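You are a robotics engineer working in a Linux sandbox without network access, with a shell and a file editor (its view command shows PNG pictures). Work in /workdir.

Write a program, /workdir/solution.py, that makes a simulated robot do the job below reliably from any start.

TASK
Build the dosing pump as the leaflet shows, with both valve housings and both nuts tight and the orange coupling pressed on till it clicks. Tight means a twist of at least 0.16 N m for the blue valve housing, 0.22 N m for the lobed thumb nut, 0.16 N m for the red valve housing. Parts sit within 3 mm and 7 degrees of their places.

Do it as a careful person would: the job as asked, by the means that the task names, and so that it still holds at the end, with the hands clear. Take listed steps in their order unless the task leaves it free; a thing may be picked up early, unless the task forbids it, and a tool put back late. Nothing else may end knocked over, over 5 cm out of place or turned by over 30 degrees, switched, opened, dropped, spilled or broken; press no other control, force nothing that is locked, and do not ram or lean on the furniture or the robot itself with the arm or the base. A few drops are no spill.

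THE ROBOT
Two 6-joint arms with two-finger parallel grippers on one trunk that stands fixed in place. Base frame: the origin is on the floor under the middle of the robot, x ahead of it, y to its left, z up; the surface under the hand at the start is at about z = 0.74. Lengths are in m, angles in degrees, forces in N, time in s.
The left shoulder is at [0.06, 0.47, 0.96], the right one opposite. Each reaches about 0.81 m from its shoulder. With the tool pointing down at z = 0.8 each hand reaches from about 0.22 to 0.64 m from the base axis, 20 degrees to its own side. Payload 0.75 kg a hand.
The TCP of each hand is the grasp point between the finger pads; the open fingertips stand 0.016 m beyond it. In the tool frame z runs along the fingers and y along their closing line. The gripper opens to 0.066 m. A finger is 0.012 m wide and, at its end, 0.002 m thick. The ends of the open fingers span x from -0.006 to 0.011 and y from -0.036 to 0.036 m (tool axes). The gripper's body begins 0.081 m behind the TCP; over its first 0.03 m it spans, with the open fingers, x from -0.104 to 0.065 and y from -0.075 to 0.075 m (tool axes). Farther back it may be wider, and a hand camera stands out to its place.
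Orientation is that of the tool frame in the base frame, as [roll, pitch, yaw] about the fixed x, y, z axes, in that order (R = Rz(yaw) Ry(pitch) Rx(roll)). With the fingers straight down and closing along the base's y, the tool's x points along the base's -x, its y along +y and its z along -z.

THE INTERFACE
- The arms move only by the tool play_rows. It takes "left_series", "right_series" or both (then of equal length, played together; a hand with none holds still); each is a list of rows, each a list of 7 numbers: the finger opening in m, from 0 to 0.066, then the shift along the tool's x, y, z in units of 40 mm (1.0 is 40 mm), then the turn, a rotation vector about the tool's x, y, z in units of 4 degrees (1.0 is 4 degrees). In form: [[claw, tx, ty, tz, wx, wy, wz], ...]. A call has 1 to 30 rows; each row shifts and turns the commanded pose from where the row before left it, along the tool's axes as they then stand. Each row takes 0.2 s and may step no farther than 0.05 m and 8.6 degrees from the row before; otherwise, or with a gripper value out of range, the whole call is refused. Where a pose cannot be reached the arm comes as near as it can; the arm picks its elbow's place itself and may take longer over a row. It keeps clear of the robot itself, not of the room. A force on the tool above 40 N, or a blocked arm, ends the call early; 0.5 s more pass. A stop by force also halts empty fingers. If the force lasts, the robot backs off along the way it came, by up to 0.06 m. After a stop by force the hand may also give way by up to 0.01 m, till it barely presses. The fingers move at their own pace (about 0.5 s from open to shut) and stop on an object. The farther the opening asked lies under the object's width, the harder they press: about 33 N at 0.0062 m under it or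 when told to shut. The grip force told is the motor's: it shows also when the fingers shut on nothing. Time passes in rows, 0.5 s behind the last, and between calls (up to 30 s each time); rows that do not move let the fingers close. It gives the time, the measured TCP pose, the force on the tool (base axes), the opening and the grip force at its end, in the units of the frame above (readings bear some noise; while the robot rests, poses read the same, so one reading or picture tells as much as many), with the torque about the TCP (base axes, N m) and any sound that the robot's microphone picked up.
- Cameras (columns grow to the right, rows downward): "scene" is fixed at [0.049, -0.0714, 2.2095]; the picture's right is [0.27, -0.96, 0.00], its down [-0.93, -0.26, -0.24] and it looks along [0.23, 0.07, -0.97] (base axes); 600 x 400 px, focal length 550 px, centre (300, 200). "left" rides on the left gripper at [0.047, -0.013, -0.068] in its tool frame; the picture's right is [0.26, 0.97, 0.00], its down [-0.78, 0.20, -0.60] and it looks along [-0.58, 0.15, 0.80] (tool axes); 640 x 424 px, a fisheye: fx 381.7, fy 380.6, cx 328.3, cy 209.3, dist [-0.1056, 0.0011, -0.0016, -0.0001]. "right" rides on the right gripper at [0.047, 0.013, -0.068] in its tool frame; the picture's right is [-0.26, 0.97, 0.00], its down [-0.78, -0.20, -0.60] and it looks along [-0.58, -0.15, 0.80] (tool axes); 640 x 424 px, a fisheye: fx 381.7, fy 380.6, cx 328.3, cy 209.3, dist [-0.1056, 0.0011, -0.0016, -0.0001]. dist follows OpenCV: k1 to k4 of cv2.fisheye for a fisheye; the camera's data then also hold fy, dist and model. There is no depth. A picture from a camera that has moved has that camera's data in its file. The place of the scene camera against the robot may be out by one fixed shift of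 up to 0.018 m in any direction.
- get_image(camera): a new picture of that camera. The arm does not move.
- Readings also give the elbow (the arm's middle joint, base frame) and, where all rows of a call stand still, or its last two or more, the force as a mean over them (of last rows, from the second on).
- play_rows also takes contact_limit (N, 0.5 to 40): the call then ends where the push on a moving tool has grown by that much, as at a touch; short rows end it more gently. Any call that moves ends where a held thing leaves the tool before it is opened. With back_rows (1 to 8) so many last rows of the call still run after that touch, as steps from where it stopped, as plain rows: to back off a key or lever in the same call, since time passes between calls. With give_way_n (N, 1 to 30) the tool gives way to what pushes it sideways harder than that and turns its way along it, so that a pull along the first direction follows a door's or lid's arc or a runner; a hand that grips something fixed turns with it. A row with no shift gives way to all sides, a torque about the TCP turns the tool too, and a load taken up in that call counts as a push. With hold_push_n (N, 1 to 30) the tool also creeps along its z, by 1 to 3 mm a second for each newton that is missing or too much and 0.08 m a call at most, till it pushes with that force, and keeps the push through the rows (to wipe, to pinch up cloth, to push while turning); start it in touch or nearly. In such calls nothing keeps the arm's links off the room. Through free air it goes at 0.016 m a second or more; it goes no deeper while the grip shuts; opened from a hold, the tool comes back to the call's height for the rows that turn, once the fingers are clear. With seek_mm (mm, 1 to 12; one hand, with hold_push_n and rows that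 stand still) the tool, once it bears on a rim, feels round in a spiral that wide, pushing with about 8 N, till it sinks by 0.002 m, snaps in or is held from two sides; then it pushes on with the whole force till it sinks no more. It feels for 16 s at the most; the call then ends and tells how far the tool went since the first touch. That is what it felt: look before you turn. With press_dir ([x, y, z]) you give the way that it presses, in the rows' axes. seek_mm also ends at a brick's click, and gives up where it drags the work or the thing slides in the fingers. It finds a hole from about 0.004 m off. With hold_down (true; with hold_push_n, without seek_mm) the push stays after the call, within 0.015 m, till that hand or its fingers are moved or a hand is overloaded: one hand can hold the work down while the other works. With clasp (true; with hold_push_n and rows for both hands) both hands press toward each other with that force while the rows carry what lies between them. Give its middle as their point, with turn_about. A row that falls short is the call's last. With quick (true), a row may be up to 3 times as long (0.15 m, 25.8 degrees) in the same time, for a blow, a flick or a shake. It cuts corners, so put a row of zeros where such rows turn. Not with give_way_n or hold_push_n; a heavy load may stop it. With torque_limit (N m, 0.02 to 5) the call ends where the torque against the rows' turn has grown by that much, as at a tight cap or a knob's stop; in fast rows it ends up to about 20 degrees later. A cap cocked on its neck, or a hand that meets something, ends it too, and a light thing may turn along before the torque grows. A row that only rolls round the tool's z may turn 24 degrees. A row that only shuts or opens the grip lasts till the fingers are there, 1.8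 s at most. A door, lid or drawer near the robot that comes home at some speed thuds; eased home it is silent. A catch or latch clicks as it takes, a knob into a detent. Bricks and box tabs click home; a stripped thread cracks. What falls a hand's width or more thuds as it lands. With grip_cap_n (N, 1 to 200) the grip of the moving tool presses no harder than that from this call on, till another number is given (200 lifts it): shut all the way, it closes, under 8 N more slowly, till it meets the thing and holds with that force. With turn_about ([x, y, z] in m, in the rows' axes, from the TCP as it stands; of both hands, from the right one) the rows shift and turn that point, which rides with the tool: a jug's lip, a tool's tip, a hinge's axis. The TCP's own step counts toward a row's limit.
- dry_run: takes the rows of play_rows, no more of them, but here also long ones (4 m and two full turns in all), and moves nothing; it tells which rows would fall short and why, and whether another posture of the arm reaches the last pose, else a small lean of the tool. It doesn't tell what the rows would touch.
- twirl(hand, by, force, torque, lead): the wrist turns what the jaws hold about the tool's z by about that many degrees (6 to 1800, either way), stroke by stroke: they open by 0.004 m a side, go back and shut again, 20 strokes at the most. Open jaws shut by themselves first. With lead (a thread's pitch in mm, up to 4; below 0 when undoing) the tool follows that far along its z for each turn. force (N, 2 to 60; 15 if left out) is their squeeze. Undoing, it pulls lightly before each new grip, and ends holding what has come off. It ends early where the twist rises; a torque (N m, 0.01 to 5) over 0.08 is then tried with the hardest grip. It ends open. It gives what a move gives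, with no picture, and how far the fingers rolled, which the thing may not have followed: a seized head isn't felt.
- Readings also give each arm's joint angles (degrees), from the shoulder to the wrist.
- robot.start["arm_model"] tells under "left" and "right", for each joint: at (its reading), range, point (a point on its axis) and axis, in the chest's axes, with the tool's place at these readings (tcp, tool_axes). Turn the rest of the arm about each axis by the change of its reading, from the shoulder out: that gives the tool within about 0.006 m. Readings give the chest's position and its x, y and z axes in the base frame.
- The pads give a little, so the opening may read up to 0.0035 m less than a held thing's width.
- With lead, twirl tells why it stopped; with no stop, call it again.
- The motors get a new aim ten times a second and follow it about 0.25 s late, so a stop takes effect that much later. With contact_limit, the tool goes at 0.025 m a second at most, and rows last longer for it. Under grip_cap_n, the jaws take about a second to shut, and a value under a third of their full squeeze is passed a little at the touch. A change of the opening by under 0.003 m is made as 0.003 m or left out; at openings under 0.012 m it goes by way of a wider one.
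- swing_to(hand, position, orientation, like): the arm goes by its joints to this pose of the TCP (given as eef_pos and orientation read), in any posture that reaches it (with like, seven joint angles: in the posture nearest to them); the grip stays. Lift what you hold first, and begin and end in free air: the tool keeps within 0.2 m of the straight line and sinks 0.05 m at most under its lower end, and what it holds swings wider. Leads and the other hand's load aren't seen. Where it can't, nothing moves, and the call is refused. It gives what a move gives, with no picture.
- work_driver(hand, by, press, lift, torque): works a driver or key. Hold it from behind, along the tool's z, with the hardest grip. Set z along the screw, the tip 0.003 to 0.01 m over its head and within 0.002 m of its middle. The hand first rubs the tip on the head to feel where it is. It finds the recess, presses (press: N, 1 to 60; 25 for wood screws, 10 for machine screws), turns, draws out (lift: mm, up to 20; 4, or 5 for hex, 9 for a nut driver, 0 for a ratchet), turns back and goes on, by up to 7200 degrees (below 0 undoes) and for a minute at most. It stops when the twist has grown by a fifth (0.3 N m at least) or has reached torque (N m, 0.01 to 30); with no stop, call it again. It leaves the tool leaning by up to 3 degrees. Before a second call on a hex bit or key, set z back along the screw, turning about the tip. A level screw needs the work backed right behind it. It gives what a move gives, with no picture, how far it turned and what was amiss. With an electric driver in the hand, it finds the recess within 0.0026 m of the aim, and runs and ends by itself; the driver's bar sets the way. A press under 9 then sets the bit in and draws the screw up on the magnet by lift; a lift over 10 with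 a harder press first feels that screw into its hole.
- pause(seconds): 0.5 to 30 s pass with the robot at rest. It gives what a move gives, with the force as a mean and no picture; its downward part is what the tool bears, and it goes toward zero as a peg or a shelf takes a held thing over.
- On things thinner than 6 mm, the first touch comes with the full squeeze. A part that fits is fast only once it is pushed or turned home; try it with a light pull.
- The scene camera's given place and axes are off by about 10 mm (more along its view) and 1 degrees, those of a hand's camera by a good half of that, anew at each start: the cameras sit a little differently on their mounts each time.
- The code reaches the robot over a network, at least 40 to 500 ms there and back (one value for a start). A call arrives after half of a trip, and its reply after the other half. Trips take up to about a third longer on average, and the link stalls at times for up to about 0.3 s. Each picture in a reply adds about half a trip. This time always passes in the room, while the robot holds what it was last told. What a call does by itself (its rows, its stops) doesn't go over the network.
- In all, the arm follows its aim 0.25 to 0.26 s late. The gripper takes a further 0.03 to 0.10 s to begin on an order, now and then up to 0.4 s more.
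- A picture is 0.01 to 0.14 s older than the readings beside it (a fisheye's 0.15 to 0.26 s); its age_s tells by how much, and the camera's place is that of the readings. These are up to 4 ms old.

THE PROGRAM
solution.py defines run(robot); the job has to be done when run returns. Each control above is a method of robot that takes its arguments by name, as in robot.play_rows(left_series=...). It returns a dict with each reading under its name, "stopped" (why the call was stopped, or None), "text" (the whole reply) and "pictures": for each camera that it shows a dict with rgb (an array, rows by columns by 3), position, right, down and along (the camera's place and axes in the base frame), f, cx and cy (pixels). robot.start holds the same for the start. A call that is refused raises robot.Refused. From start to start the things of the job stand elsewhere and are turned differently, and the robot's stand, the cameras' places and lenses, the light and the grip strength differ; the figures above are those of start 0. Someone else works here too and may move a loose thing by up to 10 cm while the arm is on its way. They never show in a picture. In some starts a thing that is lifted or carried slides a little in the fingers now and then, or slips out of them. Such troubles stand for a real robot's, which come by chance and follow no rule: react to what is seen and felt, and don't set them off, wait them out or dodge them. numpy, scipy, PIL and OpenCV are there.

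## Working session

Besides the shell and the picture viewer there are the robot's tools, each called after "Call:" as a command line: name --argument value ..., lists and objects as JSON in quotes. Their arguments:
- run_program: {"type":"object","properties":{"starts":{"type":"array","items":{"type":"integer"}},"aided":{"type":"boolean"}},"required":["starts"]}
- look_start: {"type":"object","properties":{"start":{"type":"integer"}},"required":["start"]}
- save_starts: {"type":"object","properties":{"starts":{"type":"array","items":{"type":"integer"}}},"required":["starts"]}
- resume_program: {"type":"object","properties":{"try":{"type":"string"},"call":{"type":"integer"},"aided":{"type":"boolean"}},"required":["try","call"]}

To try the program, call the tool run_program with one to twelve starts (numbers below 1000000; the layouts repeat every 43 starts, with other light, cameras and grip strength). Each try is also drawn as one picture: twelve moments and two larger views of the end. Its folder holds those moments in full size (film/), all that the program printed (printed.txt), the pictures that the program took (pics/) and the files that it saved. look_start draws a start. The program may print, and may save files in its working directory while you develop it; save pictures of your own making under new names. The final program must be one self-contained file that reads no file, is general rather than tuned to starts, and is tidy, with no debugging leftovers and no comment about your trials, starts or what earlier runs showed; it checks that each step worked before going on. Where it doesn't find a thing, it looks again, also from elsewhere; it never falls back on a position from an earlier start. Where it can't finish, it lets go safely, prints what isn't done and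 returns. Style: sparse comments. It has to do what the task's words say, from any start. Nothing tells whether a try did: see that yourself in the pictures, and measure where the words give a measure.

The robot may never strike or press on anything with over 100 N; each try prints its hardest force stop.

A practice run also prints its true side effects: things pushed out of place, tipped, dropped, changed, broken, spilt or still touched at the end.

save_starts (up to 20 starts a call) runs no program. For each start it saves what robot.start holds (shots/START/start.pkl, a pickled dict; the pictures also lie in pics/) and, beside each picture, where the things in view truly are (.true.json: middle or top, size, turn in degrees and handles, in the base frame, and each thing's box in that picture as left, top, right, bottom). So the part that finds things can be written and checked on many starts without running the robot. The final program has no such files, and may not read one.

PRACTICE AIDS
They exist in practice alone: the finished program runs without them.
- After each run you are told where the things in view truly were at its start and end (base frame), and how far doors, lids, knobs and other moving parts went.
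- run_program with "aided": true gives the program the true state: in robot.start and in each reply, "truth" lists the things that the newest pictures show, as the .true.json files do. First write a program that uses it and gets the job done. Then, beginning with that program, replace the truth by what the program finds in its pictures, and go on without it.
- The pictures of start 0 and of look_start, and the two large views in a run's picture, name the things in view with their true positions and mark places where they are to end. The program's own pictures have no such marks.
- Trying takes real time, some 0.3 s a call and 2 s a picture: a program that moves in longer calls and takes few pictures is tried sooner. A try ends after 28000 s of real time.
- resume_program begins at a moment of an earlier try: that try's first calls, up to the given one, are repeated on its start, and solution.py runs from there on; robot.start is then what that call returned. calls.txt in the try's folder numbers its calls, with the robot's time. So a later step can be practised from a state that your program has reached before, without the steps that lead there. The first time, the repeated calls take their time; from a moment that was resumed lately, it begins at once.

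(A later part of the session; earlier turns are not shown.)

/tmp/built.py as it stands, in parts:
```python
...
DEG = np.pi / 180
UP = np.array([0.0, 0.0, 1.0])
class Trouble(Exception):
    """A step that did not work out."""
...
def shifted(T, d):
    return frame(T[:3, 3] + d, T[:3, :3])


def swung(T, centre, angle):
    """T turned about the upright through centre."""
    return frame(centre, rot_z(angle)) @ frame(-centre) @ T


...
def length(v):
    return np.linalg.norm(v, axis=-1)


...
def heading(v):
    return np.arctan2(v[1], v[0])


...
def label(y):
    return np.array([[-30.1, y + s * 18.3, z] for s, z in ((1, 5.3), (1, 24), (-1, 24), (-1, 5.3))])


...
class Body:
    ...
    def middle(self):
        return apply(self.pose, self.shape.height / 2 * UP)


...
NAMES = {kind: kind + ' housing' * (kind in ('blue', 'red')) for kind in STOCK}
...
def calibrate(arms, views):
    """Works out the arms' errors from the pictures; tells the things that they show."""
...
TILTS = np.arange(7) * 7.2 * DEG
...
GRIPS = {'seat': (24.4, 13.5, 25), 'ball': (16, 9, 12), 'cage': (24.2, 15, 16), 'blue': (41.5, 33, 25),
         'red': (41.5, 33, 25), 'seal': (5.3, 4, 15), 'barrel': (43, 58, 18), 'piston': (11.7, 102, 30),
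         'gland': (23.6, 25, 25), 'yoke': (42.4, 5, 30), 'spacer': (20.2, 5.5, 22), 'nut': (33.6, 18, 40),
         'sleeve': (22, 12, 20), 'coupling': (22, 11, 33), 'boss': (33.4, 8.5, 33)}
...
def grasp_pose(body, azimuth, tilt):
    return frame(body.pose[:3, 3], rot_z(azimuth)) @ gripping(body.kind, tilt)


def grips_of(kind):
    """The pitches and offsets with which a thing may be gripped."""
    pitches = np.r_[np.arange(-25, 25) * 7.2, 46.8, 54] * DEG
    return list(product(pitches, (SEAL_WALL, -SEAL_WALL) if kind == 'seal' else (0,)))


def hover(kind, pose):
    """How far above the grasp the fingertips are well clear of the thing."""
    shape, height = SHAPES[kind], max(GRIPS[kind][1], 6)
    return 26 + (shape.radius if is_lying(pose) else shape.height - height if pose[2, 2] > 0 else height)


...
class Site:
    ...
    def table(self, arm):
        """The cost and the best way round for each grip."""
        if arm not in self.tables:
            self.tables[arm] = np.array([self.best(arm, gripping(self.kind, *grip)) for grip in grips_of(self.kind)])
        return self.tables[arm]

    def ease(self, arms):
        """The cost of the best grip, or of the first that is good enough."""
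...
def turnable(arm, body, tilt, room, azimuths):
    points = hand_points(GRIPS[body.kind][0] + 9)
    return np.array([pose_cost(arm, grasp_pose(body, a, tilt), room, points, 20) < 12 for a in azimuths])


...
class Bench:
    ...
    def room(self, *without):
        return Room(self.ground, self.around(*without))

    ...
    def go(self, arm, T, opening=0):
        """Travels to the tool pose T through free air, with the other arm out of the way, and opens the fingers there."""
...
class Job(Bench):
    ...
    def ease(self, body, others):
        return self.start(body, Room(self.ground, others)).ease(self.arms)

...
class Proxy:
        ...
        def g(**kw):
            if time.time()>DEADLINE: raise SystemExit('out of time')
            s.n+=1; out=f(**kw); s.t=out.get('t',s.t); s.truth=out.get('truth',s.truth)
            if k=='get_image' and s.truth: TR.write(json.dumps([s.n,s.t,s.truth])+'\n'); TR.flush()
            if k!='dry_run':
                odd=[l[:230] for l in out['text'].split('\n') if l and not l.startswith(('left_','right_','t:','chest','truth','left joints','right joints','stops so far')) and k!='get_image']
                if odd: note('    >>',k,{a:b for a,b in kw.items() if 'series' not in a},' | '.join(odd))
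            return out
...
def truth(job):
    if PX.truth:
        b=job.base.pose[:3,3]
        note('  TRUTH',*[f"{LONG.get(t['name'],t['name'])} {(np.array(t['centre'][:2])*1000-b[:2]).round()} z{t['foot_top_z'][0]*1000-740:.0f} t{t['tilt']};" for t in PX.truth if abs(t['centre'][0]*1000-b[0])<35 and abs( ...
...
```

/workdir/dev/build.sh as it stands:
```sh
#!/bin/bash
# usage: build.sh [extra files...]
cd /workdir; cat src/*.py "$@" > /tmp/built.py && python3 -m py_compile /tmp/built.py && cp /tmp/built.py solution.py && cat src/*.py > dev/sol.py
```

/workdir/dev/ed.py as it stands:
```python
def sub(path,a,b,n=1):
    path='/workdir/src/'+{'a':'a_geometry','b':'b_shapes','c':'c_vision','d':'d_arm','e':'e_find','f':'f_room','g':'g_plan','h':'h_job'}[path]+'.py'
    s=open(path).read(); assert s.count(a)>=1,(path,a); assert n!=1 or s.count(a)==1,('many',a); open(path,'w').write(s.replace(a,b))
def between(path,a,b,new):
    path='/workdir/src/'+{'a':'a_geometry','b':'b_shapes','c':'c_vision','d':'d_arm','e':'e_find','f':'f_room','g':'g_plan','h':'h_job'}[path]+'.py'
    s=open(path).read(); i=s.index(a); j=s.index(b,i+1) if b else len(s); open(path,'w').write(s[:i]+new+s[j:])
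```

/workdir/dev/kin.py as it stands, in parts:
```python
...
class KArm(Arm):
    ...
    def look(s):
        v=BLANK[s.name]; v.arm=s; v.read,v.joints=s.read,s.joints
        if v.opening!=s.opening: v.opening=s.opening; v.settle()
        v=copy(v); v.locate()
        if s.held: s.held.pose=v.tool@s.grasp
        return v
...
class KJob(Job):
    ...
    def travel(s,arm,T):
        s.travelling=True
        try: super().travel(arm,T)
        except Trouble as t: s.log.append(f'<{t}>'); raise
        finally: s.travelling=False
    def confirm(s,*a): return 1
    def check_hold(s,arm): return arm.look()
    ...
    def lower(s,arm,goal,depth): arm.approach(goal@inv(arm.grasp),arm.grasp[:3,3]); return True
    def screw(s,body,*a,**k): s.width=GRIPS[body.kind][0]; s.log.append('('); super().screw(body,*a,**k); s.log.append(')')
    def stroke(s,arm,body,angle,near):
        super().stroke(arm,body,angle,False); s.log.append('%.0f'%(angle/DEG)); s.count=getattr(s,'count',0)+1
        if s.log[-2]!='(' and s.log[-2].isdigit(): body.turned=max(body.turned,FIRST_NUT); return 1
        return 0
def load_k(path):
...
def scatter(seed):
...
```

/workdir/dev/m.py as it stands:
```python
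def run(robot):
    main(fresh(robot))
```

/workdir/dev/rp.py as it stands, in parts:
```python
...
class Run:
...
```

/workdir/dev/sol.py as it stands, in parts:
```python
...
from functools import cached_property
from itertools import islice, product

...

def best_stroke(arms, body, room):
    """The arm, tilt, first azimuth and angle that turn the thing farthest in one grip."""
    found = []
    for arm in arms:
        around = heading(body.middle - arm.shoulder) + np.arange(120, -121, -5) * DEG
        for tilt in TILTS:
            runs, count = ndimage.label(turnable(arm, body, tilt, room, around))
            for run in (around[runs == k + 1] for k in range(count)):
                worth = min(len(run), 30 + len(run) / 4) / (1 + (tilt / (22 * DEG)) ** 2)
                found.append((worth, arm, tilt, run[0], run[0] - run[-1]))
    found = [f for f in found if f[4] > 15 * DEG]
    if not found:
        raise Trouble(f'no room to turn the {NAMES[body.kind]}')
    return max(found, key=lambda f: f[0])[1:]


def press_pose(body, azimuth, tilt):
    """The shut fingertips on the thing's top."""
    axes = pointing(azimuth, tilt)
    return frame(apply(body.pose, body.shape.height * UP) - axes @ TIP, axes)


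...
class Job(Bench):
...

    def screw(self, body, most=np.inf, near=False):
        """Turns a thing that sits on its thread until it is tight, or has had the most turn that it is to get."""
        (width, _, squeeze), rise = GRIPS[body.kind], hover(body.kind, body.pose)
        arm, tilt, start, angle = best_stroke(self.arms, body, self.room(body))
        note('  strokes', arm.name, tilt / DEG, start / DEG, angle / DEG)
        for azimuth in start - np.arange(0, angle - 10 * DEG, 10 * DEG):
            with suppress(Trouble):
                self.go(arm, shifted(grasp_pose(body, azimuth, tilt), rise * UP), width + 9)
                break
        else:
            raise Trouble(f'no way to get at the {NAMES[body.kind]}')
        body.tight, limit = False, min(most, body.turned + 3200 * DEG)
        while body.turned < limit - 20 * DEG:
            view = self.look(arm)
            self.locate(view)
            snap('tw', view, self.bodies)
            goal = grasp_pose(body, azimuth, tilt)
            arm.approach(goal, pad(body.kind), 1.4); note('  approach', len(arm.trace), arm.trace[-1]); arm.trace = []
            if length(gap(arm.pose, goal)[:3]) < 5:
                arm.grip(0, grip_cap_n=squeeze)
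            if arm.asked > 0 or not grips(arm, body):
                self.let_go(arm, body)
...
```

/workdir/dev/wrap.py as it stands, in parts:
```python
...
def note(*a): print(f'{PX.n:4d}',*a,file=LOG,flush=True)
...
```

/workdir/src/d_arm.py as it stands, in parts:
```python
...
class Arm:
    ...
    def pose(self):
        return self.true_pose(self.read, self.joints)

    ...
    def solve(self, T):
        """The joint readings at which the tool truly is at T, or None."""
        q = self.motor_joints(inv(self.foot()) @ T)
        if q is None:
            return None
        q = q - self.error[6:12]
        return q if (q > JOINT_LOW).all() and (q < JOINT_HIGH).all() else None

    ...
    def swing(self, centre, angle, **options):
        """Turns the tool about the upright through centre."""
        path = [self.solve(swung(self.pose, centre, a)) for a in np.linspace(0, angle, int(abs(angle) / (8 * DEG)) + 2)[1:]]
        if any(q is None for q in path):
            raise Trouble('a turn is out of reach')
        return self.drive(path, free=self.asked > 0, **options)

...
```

```bash
cd /workdir/dev; cat > e_tmp.py <<'E'
from ed import *
sub('d','''        """Turns the tool about the upright through centre."""
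        path = [self.solve(swung(self.pose, centre, a)) for a in np.linspace(0, angle, int(abs(angle) / (8 * DEG)) + 2)[1:]]
        if any(q is None for q in path):
            raise Trouble('a turn is out of reach')
        return''','''        """Turns the tool about the upright through centre, as far as it reaches."""
        angles = np.linspace(0, angle, int(abs(angle) / (8 * DEG)) + 2)[1:]
        path = list(takewhile(lambda q: q is not None, (self.solve(swung(self.pose, centre, a)) for a in angles)))
        if not path:
            raise Trouble('a turn is out of reach')
        return''')
sub('a','from itertools import islice, product','from itertools import islice, product, takewhile')
s=open('kin.py').read()
s=s.replace("except Trouble as t: s.log.append(f'<{t}>'); raise","except Trouble as t:\n            if 'out of reach' not in str(t): s.log.append(f'<{t}>')\n            raise")
s=s.replace("s.log.append('('); super().screw","s.log.append('('); s.count=0; super().screw")
s=s.replace("if s.log[-2]!='(' and s.log[-2].isdigit():","if s.count>1 and s.log.count('(')>s.log.count(')'):")
open('kin.py','w').write(s)
E
python3 e_tmp.py; ./build.sh dev/wrap.py dev/m.py; (python3 kin.py 52f 0 1 2 3 4 5 > /tmp/k1.txt 2>&1 &  python3 kin.py 6 12 13 14 18 53 50 > /tmp/k2.txt 2>&1; wait); cat /tmp/k1.txt /tmp/k2.txt | cut -c1-900
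```

```text
52f [ 476. -200.] 52s 2 seatR6/22 seatL6/36 ballR4/14 ball*L11/22 ballR4/14 cageR6/0 cageR9/14 blueL13/43 65 ( 40 40 ) redR16/58 105 ( 100 100 ) sealR12/50 barrel*L10/0 barrelR3/0 pistonR3/0 glandR5/0 yokeR6/0 n0 spacerR5/0 spacerR5/0 nutR3/0 195 ( 240 240 ) nutR4/22 195 ( 240 240 ) ( 240 240 ) ( 240 240 ) ( 240 240 ) ( 240 240 ) ( 240 240 ) sleeveR6/0 couplingR5/0
0 [429. -53.] 48s 1 yokeR5/-7:n0 nutR6/14:n103
1 [524.   6.] 55s 4 pistonL5/36:n0 glandR10/43:n72 yokeR12/43:n0
2 [382. -49.] 46s 1 yokeR6/-7:n0
3 [478.   3.] 49s 2 glandR9/36:n91 yokeR10/29:n0
4 [481.  -2.] 49s 2 pistonR4/29:n101 glandR7/29:n91 yokeR10/29:n0
5 [483. -51.] 51s 2 yokeR7/22:n0 nutR3/7:n87 nutR11/22:n108 nutR11/22:n108 couplingR11/47:n71 couplingR11/47:n0
6 [427. -51.] 55s 3 yokeR5/7:n0 nutR5/22:n91 nutR5/22:n108 nutR5/22:n68 nutR5/22:n102
12 [ 432. -104.] 49s 1 yokeR4/7:n0
13 [428.  -6.] 57s 3 yokeR7/14:n0 nutR9/22:n84 nutR9/22:n74 nutR9/22:n77 couplingR9/36:n29
14 [483. -52.] 51s 3 yokeR7/14:n0 nutR3/7:n78
18 [427.  52.] 48s 1 yokeR11/-29:n0 nutL3/0:n88 nutR5/22:n76 nutR5/22:n81 nutR5/22:n88 nutR5/22:n81
53 [487. -99.] 63s 4 cageL16/50:n51 yokeR5/7:n0 nutR6/22:n77 nutR6/22:n77 nutR6/22:n61
50 [486.  -4.] 63s 3 :DRAG[-25.  25.] :DRAG[-35.   0.] yokeR9/22:n0 nutL7/36:<<no way to get at the nut>>
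```

```bash
cd /workdir/dev; python3 kin.py 50f | cut -c1-1500
```

```text
50f [486.  -4.] 58s 3 DRAG[-25.  25.] piston*R11/0 DRAG[-35.   0.] ball*R13/36 seatL5/22 seatR9/-22 ballR4/14 ballL5/22 cageR6/0 cageL6/0 blueL6/14 115 ( 105 105 ) red*L18/58 redR7/14 115 ( 100 100 ) sealL10/47 barrelL5/14 pistonR4/22 glandR6/22 yokeR9/22 n0 spacerR5/7 spacerR9/29 nutR3/7 135 ( 240 240 ) nutL7/36 115 ( 160 170 ) ( 240 240 ) ( 170 180 ) ( 240 240 ) ( <<no way to get at the nut>> sleeveR9/22 couplingR7/22
```

```bash
cd /workdir/dev; cat > e_tmp.py <<'E'
from ed import *
between('g','def best_stroke','def press_pose','''def strokes(arms, body, room):
    """The arms, tilts, first azimuths and angles with which the thing can be turned in one grip, best first."""
    found = []
    for arm in arms:
        around = heading(body.middle - arm.shoulder) + np.arange(120, -121, -5) * DEG
        for tilt in TILTS:
            runs, count = ndimage.label(turnable(arm, body, tilt, room, around))
            for run in (around[runs == k + 1] for k in range(count)):
                worth = min(len(run), 30 + len(run) / 4) / (1 + (tilt / (22 * DEG)) ** 2)
                found.append((worth, arm, tilt, run[0], run[0] - run[-1]))
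    return [f[1:] for f in sorted(found, key=front, reverse=True) if f[4] > 15 * DEG]


''')
between('h','    def screw(self','        body.tight, limit','''    def get_over(self, body):
        """Brings a hand over a thing that is to be turned; tells the stroke and the azimuth at which the hand is."""
        for arm, tilt, start, angle in strokes(self.arms, body, self.room(body))[:5]:
            for azimuth in start - np.arange(0, angle - 10 * DEG, 10 * DEG):
                with suppress(Trouble):
                    self.go(arm, shifted(grasp_pose(body, azimuth, tilt), hover(body.kind, body.pose) * UP), GRIPS[body.kind][0] + 9)
                    return arm, tilt, start, angle, azimuth
        raise Trouble(f'no way to get at the {NAMES[body.kind]}')

    def screw(self, body, most=np.inf, near=False):
        """Turns a thing that sits on its thread until it is tight, or has had the most turn that it is to get."""
        squeeze, rise = GRIPS[body.kind][2], hover(body.kind, body.pose)
        arm, tilt, start, angle, azimuth = self.get_over(body)
        note('  strokes', arm.name, tilt / DEG, start / DEG, angle / DEG)
''')
sub('h','''        while body.turned < limit - 20 * DEG:
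            view = self.look(arm)''','''        for _ in range(150):
            if body.turned > limit - 20 * DEG:
                break
            view = self.look(arm)''')
E
python3 e_tmp.py; ./build.sh dev/wrap.py dev/m.py; (python3 kin.py 50 s1 s2 s3 s4 s5 s6 > /tmp/k1.txt 2>&1 &  python3 kin.py 52 s7 s8 s9 s10 s11 s12 > /tmp/k2.txt 2>&1; wait); cat /tmp/k1.txt /tmp/k2.txt | sed 's/ [a-zA-Z*~]*[0-9]*\/-\?[0-9]*:n[0-9]*//g' | cut -c1-700
```

```text
50 [486.  -4.] 62s 3 :DRAG[-25.  25.] :DRAG[-35.   0.]
s1 [ 476. -200.] 61s 7 blueL13/43:40 blueL13/43:40
s2 [ 433. -146.] 50s 2
s3 [ 433. -146.] 53s 3
s4 [483. -52.] 57s 3 :DRAG[-14. -14.]
s5 [428.  -6.] 44s 2
s6 [486.  -0.] 47s 4
52 [ 476. -200.] 45s 2 blueL13/43:40 blueL13/43:40
s7 [427.  52.] 46s 2
s8 [483. -52.] 69s 7 :DRAG[-8. 18.]
s9 [486.  -0.] 149s 2 blueL6/14:<<no way to bring the red housing to its place>> blueL6/14:<<no way to bring the red housing to its place>> blueL6/14:<<no way to bring the red housing to its place>> blueL6/14:<<no way to bring the red housing to its place>> blueL6/14:<<no way to bring the red housing to its place>> blueL6/14:<<<no way to bring the red housing to its place>>>
s10 [437. -48.] 44s 2
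s11 [382. -49.] 40s 0
s12 [ 432. -104.] 42s 2
```

```bash
cd /workdir/dev; cat > t_tmp.py <<'E'
from kin import *
job=scatter(9)
for b in job.loose: print(b.kind,b.middle.round(),'yaw %.0f'%(heading(b.pose[:,2])/DEG) if b.kind=='red' else '', 'ease %.1f'%job.ease(b,job.around(b)), 'alone %.1f'%job.ease(b,[]))
red=[b for b in job.loose if b.kind=='red'][0]
st=job.start(red,job.room(red))
for a in job.arms:
    t=st.table(a)[:,0]; print(a.name,[(round(g[0]/DEG),round(c)) for g,c in zip(grips_of('red'),t) if c<np.inf])
E
python3 t_tmp.py
```

```text
yoke [ 584. -405.  745.]  ease 2.1 alone 1.7
seal [ 669. -149.  744.]  ease 2.0 alone 2.0
gland [601. 304. 757.]  ease 1.4 alone 1.4
barrel [ 503. -326.  777.]  ease 1.4 alone 1.4
blue [ 426. -248.  765.]  ease 1.4 alone 1.4
red [626.  15. 761.] yaw 5 ease inf alone inf
piston [593. 435. 806.]  ease 1.4 alone 1.4
nut [ 702. -330.  752.]  ease 1.5 alone 1.5
nut [497. 307. 752.]  ease 1.4 alone 1.4
seat [549. 283. 750.]  ease 2.0 alone 1.4
seat [ 566. -232.  750.]  ease 1.4 alone 1.4
cage [ 613. -303.  752.]  ease 1.6 alone 1.4
cage [ 352. -203.  752.]  ease 1.8 alone 1.8
sleeve [ 311. -266.  751.]  ease 2.0 alone 2.0
coupling [671. -85. 753.]  ease 3.1 alone 2.5
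spacer [353. -69. 746.]  ease 1.4 alone 1.4
spacer [568. -79. 746.]  ease 2.9 alone 1.8
ball [520. 380. 748.]  ease 1.4 alone 1.4
ball [431. 128. 748.]  ease 2.1 alone 1.4
left []
right []
```

```bash
cd /workdir/dev; cat > t_tmp.py <<'E'
from kin import *
import collections
far=collections.defaultdict(list)
for s in list(range(7))+[50,51,52,53]+list(range(12,20)):
    job=load_k(f'sv{s}.pkl')
    for b in job.loose:
        d=min(length(b.middle[:2]-[60,470]),length(b.middle[:2]-[60,-470])); far[b.kind].append(round(d))
        if b.kind=='red': print(s,b.middle.round(),'yaw %.0f'%(heading(b.pose[:,2])/DEG),'d %.0f'%d,'alone %.1f'%job.ease(b,[]),'ease %.1f'%job.ease(b,job.around(b)))
for k,v in far.items(): print(k,sorted(v)[-8:])
E
python3 t_tmp.py
```

```text
0 [464. 236. 761.] yaw 49 d 467 alone 8.1 ease 6.9
1 [369. 277. 761.] yaw -72 d 364 alone 7.6 ease 7.6
2 [235.  13. 761.] yaw -89 d 490 alone 6.9 ease 6.9
3 [513. 396. 761.] yaw 28 d 459 alone 6.7 ease 6.7
4 [436. 334. 761.] yaw -40 d 399 alone 7.5 ease 7.4
5 [588. 128. 761.] yaw -170 d 630 alone 7.6 ease 6.7
6 [335. 429. 761.] yaw 25 d 278 alone 7.6 ease 7.6
50 [315. 145. 761.] yaw 108 d 413 alone 9.0 ease 9.0
51 [647. 142. 761.] yaw 47 d 672 alone 4.0 ease 4.0
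52 [300.  81. 761.] yaw -81 d 457 alone 8.0 ease 8.0
53 [652. 193. 761.] yaw 1 d 653 alone 2.1 ease 5.6
12 [275.  52. 761.] yaw 3 d 470 alone 6.8 ease 7.7
13 [580. 114. 761.] yaw -98 d 630 alone 3.8 ease 3.8
14 [552. 193. 761.] yaw -1 d 564 alone 2.5 ease 2.5
15 [254.  43. 761.] yaw 130 d 469 alone 6.2 ease 5.0
16 [578.  89. 761.] yaw -81 d 643 alone 3.7 ease 3.7
17 [516. 585. 761.] yaw -126 d 470 alone 8.4 ease 8.4
18 [501. 490. 761.] yaw -47 d 441 alone 7.8 ease 7.8
19 [262. 251. 761.] yaw 49 d 298 alone 8.4 ease 7.4
blue [506, 520, 532, 538, 540, 576, 584, 665]
cage [581, 588, 604, 627, 646, 673, 685, 729]
spacer [588, 600, 615, 620, 632, 665, 684, 714]
barrel [446, 467, 523, 565, 567, 582, 615, 694]
nut [546, 598, 610, 611, 640, 649, 657, 681]
gland [534, 560, 579, 583, 587, 678, 692, 712]
seat [588, 597, 605, 607, 622, 630, 661, 699]
sleeve [481, 484, 510, 517, 555, 656, 684, 702]
yoke [367, 383, 395, 417, 419, 425, 441, 529]
coupling [533, 533, 544, 608, 612, 623, 635, 726]
red [470, 490, 564, 630, 630, 643, 653, 672]
seal [559, 580, 591, 600, 630, 656, 665, 682]
ball [625, 632, 634, 636, 652, 688, 692, 708]
piston [464, 467, 509, 550, 579, 582, 610, 645]
```

```bash
cd /workdir/dev; cat resurvey.py; grep -n "survey" ../runs/039_start11/log.txt | head
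```

```text
# redoes the ground map of the batch's surveys with the present code
from fake import *
import json,glob
for s in range(1,13):
    run=f'/workdir/runs/034_start{s}'; d=pickle.load(open(run+'/ck_survey.pkl','rb')); arms=[]
    for st in d['arms']:
        a=Arm.__new__(Arm); a.__dict__.update(st); arms.append(a)
    pics=sorted([p for p in glob.glob(run+'/pics/*.png') if not p.split('/')[-1].startswith('000')],key=lambda p:int(p.split('/')[-1].split('_')[0]))
    ns=[json.loads(l)[0] for l in open(run+'/truth.jsonl')]; views=[]
    for p,n in zip(pics,ns):
        if n>d['n']: break
        pic=json.load(open(p[:-4]+'.json')); pic['rgb']=cv2.imread(p)[...,::-1].copy(); arm=arms['right' in p.split('/')[-1]]
        arm.read=camera_frame(pic)@inv(arm.mount); arm.joints=arm.motor_joints(arm.read); arm.opening=66; views.append(View(arm,pic))
    d['job']['ground']=clutter(bare_mat(views),[Body(*b[:2]) for b in d['loose']+[d['base']]]); pickle.dump(d,open(f'/workdir/dev/sv{s}.pkl','wb'))
2:  44 survey 20 [('ball', np.float64(0.5)), ('base', np.float64(0.47)), ('ball', np.float64(0.46))]
4:  44 CHECKPOINT survey t 79.3 clock 12:21:40 cpu 16
```

```bash
cd /workdir/dev; cat > t_sv.py <<'E'
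# re-runs the survey's vision on the pictures of earlier runs and compares with the truth
from rp import *
LONG={'valve seat':'seat','valve ball':'ball','ball cage':'cage','brass spacer':'spacer','barrel seal':'seal','pump barrel':'barrel','pump piston':'piston','rod gland':'gland','pump yoke':'yoke','stroke sleeve':'sleeve','blue valve housing':'blue','red valve housing':'red','lobed thumb nut':'nut','rod coupling':'coupling','pump block':'base'}
for name in sys.argv[1:]:
    r=Run(name); job=r.job(0); n0=r.cks[0]['n']
    for a in job.arms: a.error=np.zeros(18); a.calibrated=False
    views=[r.view(job,n) for n in sorted(r.pic) if n<=n0][:20]
    t0=time.time(); found=calibrate(job.arms,views)
    T={}
    for n in sorted(r.truth):
        if n<=n0:
            for t in r.truth[n]: T[(t['name'],round(t['centre'][0],2),round(t['centre'][1],2))]=t
    err=[]
    for b in found:
        c=[length(np.array(t['centre'][:2])*1000-b.middle[:2]) for t in T.values() if LONG.get(t['name'])==b.kind]
        err.append((round(min(c,default=999)),b.kind,round(b.score,2)))
    print(name,len(views),len(found),'%.0fs'%(time.time()-t0),sorted(err)[-3:],'lowest',sorted((e[2],e[1]) for e in err)[:3],[e for e in err if e[1]=='base'],flush=True)
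E
(python3 t_sv.py 039_start{11,7,8,9,10,13} > /tmp/k1.txt 2>&1 & python3 t_sv.py 039_start{14,15,16,17,18,19} > /tmp/k2.txt 2>&1; wait); cat /tmp/k1.txt /tmp/k2.txt | sed 's/np.float64//g'
```

```text
039_start11 20 20 14s [(999, 'base', (0.71)), (999, 'coupling', (0.68)), (999, 'red', (0.69))] lowest [((0.46), 'ball'), ((0.49), 'ball'), ((0.56), 'piston')] [(999, 'base', (0.71))]
039_start7 20 20 13s [(147, 'nut', (0.81)), (999, 'base', (0.75)), (999, 'coupling', (0.73))] lowest [((0.41), 'ball'), ((0.41), 'piston'), ((0.56), 'ball')] [(999, 'base', (0.75))]
039_start8 20 20 14s [(999, 'base', (0.79)), (999, 'coupling', (0.66)), (999, 'red', (0.75))] lowest [((0.51), 'ball'), ((0.53), 'ball'), ((0.56), 'piston')] [(999, 'base', (0.79))]
039_start9 20 20 13s [(202, 'nut', (0.74)), (999, 'base', (0.76)), (999, 'coupling', (0.57))] lowest [((0.54), 'ball'), ((0.54), 'ball'), ((0.57), 'coupling')] [(999, 'base', (0.76))]
039_start10 20 20 14s [(75, 'nut', (0.72)), (999, 'base', (0.75)), (999, 'coupling', (0.77))] lowest [((0.57), 'ball'), ((0.57), 'ball'), ((0.63), 'piston')] [(999, 'base', (0.75))]
039_start13 20 20 13s [(16, 'yoke', (0.63)), (999, 'base', (0.78)), (999, 'coupling', (0.67))] lowest [((0.47), 'ball'), ((0.54), 'ball'), ((0.54), 'piston')] [(999, 'base', (0.78))]
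039_start14 20 20 13s [(326, 'nut', (0.79)), (999, 'base', (0.79)), (999, 'coupling', (0.72))] lowest [((0.45), 'barrel'), ((0.51), 'ball'), ((0.53), 'ball')] [(999, 'base', (0.79))]
039_start15 20 20 13s [(320, 'nut', (0.78)), (999, 'base', (0.72)), (999, 'coupling', (0.6))] lowest [((0.43), 'ball'), ((0.53), 'ball'), ((0.56), 'piston')] [(999, 'base', (0.72))]
039_start16 20 20 12s [(476, 'nut', (0.79)), (999, 'base', (0.73)), (999, 'coupling', (0.73))] lowest [((0.53), 'ball'), ((0.54), 'ball'), ((0.58), 'piston')] [(999, 'base', (0.73))]
039_start17 20 20 13s [(186, 'nut', (0.78)), (999, 'base', (0.77)), (999, 'coupling', (0.57))] lowest [((0.51), 'ball'), ((0.52), 'piston'), ((0.56), 'ball')] [(999, 'base', (0.77))]
039_start18 20 20 12s [(999, 'base', (0.75)), (999, 'coupling', (0.7)), (999, 'red', (0.73))] lowest [((0.51), 'ball'), ((0.55), 'ball'), ((0.56), 'barrel')] [(999, 'base', (0.75))]
039_start19 20 20 13s [(217, 'nut', (0.73)), (999, 'base', (0.72)), (999, 'coupling', (0.61))] lowest [((0.56), 'ball'), ((0.56), 'ball'), ((0.58), 'piston')] [(999, 'base', (0.72))]
```

```bash
cd /workdir/dev; python3 - <<'E'
import json
l=json.loads(open('/workdir/runs/039_start11/truth.jsonl').readline())
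S=set()
for l in open('/workdir/runs/039_start9/truth.jsonl'):
    for t in json.loads(l)[2]: S.add(t['name'])
print(S)
E
```

```text
{'barrel seal', 'ball cage', 'pump yoke', 'lobed thumb nut', 'pump barrel', 'valve ball', 'pump piston', 'stroke sleeve', 'blue valve housing', 'rod gland', 'red valve housing', 'brass spacer', 'valve seat'}
```

```bash
cd /workdir; echo $(( $(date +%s)+30*60 )) > dev/deadline; dev/build.sh dev/wrap.py dev/m.py
```

```text
(no output)
```

Call:
run_program --starts '[13]' --aided true

```text
start 13: the program crashed; ended at 1568 s after 1039 calls; force stops 0; side effects: none; picture: runs/040_start13/film.png
truly, at the start (base frame, m): valve seat middle [0.465, 0.427, 0.75], turned -167.0 degrees; valve ball middle [0.386, 0.394, 0.748], turned 34.0 degrees; ball cage middle [0.252, 0.079, 0.751], turned 9.0 degrees; brass spacer middle [0.42, -0.28, 0.745], turned -16.0 degrees; valve seat middle [0.515, -0.124, 0.75], turned 116.0 degrees; valve ball middle [0.327, 0.16, 0.748], turned 39.0 degrees; ball cage middle [0.402, 0.303, 0.751], turned 122.0 degrees; brass spacer middle [0.348, 0.07, 0.745], turned -129.0 degrees; barrel seal middle [0.556, 0.304, 0.744], turned 94.0 degrees; pump barrel middle [0.576, 0.24, 0.777], turned 10.0 degrees; pump piston middle [0.524, -0.372, 0.805], turned 109.0 degrees; rod gland middle [0.329, -0.082, 0.757], turned -118.0 degrees; pump yoke middle [0.302, -0.188, 0.745], turned -159.0 degrees; stroke sleeve middle [0.43, -0.365, 0.751], turned 64.0 degrees; blue valve housing middle [0.305, 0.285, 0.765], turned 10.0 degrees; lobed thumb nut middle [0.556, -0.228, 0.752], turned -43.0 degrees
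truly, at the end (base frame, m): brass spacer middle [0.428, -0.05, 0.873], turned 22.0 degrees; brass spacer middle [0.43, 0.046, 0.873], turned -121.0 degrees; barrel seal middle [0.429, -0.002, 0.772], turned -133.0 degrees; pump barrel middle [0.429, -0.002, 0.813], turned -66.0 degrees; pump piston middle [0.429, -0.002, 0.847], turned 126.0 degrees; rod gland middle [0.43, -0.002, 0.859], turned -108.0 degrees; pump yoke middle [0.43, -0.002, 0.863], turned -91.0 degrees; stroke sleeve middle [0.43, -0.365, 0.751], turned 64.0 degrees; blue valve housing middle [0.431, 0.1, 0.794], turned 69.0 degrees; lobed thumb nut middle [0.43, 0.046, 0.896], turned -175.0 degrees; red valve housing middle [0.427, -0.104, 0.803], turned 81.0 degrees; lobed thumb nut middle [0.428, -0.05, 0.892], turned -25.0 degrees; rod coupling middle [0.524, -0.044, 0.752], turned -45.0 degrees; pump block middle [0.429, -0.002, 0.814], turned -91.0 degrees; ball rest middle [0.395, 0.225, 0.744], turned -90.0 degrees; leaflet middle [0.778, 0.01, 0.873], turned -77.0 degrees
out of time
```

```bash
cd /workdir; grep -E "CHECKPOINT|START|TROUBLE" runs/040_start13/log.txt; grep -E "CHECKPOINT|START" runs/039_start9/log.txt
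```

```text
   0 START clock 14:17:55
  44 CHECKPOINT survey t 81.9 clock 14:19:04 cpu 16
 102 CHECKPOINT seat t 173.0 clock 14:20:19 cpu 24
 183 CHECKPOINT ball t 275.0 clock 14:21:35 cpu 33
 251 CHECKPOINT cage t 362.6 clock 14:22:56 cpu 42
 392 CHECKPOINT blue t 571.9 clock 14:27:12 cpu 56
 587 CHECKPOINT red t 865.7 clock 14:32:02 cpu 84
 619 CHECKPOINT seal t 916.6 clock 14:32:44 cpu 92
 622 TROUBLE the barrel is no longer there
 651 CHECKPOINT barrel t 958.4 clock 14:33:24 cpu 99
 669 TROUBLE the piston has slid in the fingers
 709 CHECKPOINT piston t 1035.8 clock 14:34:31 cpu 106
 740 CHECKPOINT gland t 1078.2 clock 14:35:20 cpu 111
 784 CHECKPOINT yoke t 1134.6 clock 14:36:28 cpu 117
 822 TROUBLE the spacer is not in the fingers
 859 CHECKPOINT spacer t 1239.4 clock 14:38:30 cpu 130
   0 START clock 12:20:02
  44 CHECKPOINT survey t 80.8 clock 12:22:32 cpu 17
 113 CHECKPOINT seat t 204.1 clock 12:24:42 cpu 24
 202 CHECKPOINT ball t 318.6 clock 12:26:35 cpu 32
 262 CHECKPOINT cage t 384.0 clock 12:28:19 cpu 37
 542 CHECKPOINT blue t 741.2 clock 12:36:36 cpu 58
 670 CHECKPOINT red t 948.4 clock 12:41:03 cpu 73
 705 CHECKPOINT seal t 997.5 clock 12:42:13 cpu 79
 772 CHECKPOINT barrel t 1090.9 clock 12:44:11 cpu 86
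 803 CHECKPOINT piston t 1133.3 clock 12:45:06 cpu 90
 829 CHECKPOINT gland t 1169.8 clock 12:46:13 cpu 93
 867 CHECKPOINT yoke t 1217.3 clock 12:47:42 cpu 97
 923 CHECKPOINT spacer t 1290.7 clock 12:49:32 cpu 106
1279 CHECKPOINT nut t 1904.5 clock 13:15:46 cpu 146
1307 CHECKPOINT sleeve t 1951.9 clock 13:17:50 cpu 149
1355 CHECKPOINT coupling t 2024.7 clock 13:22:01 cpu 155
```

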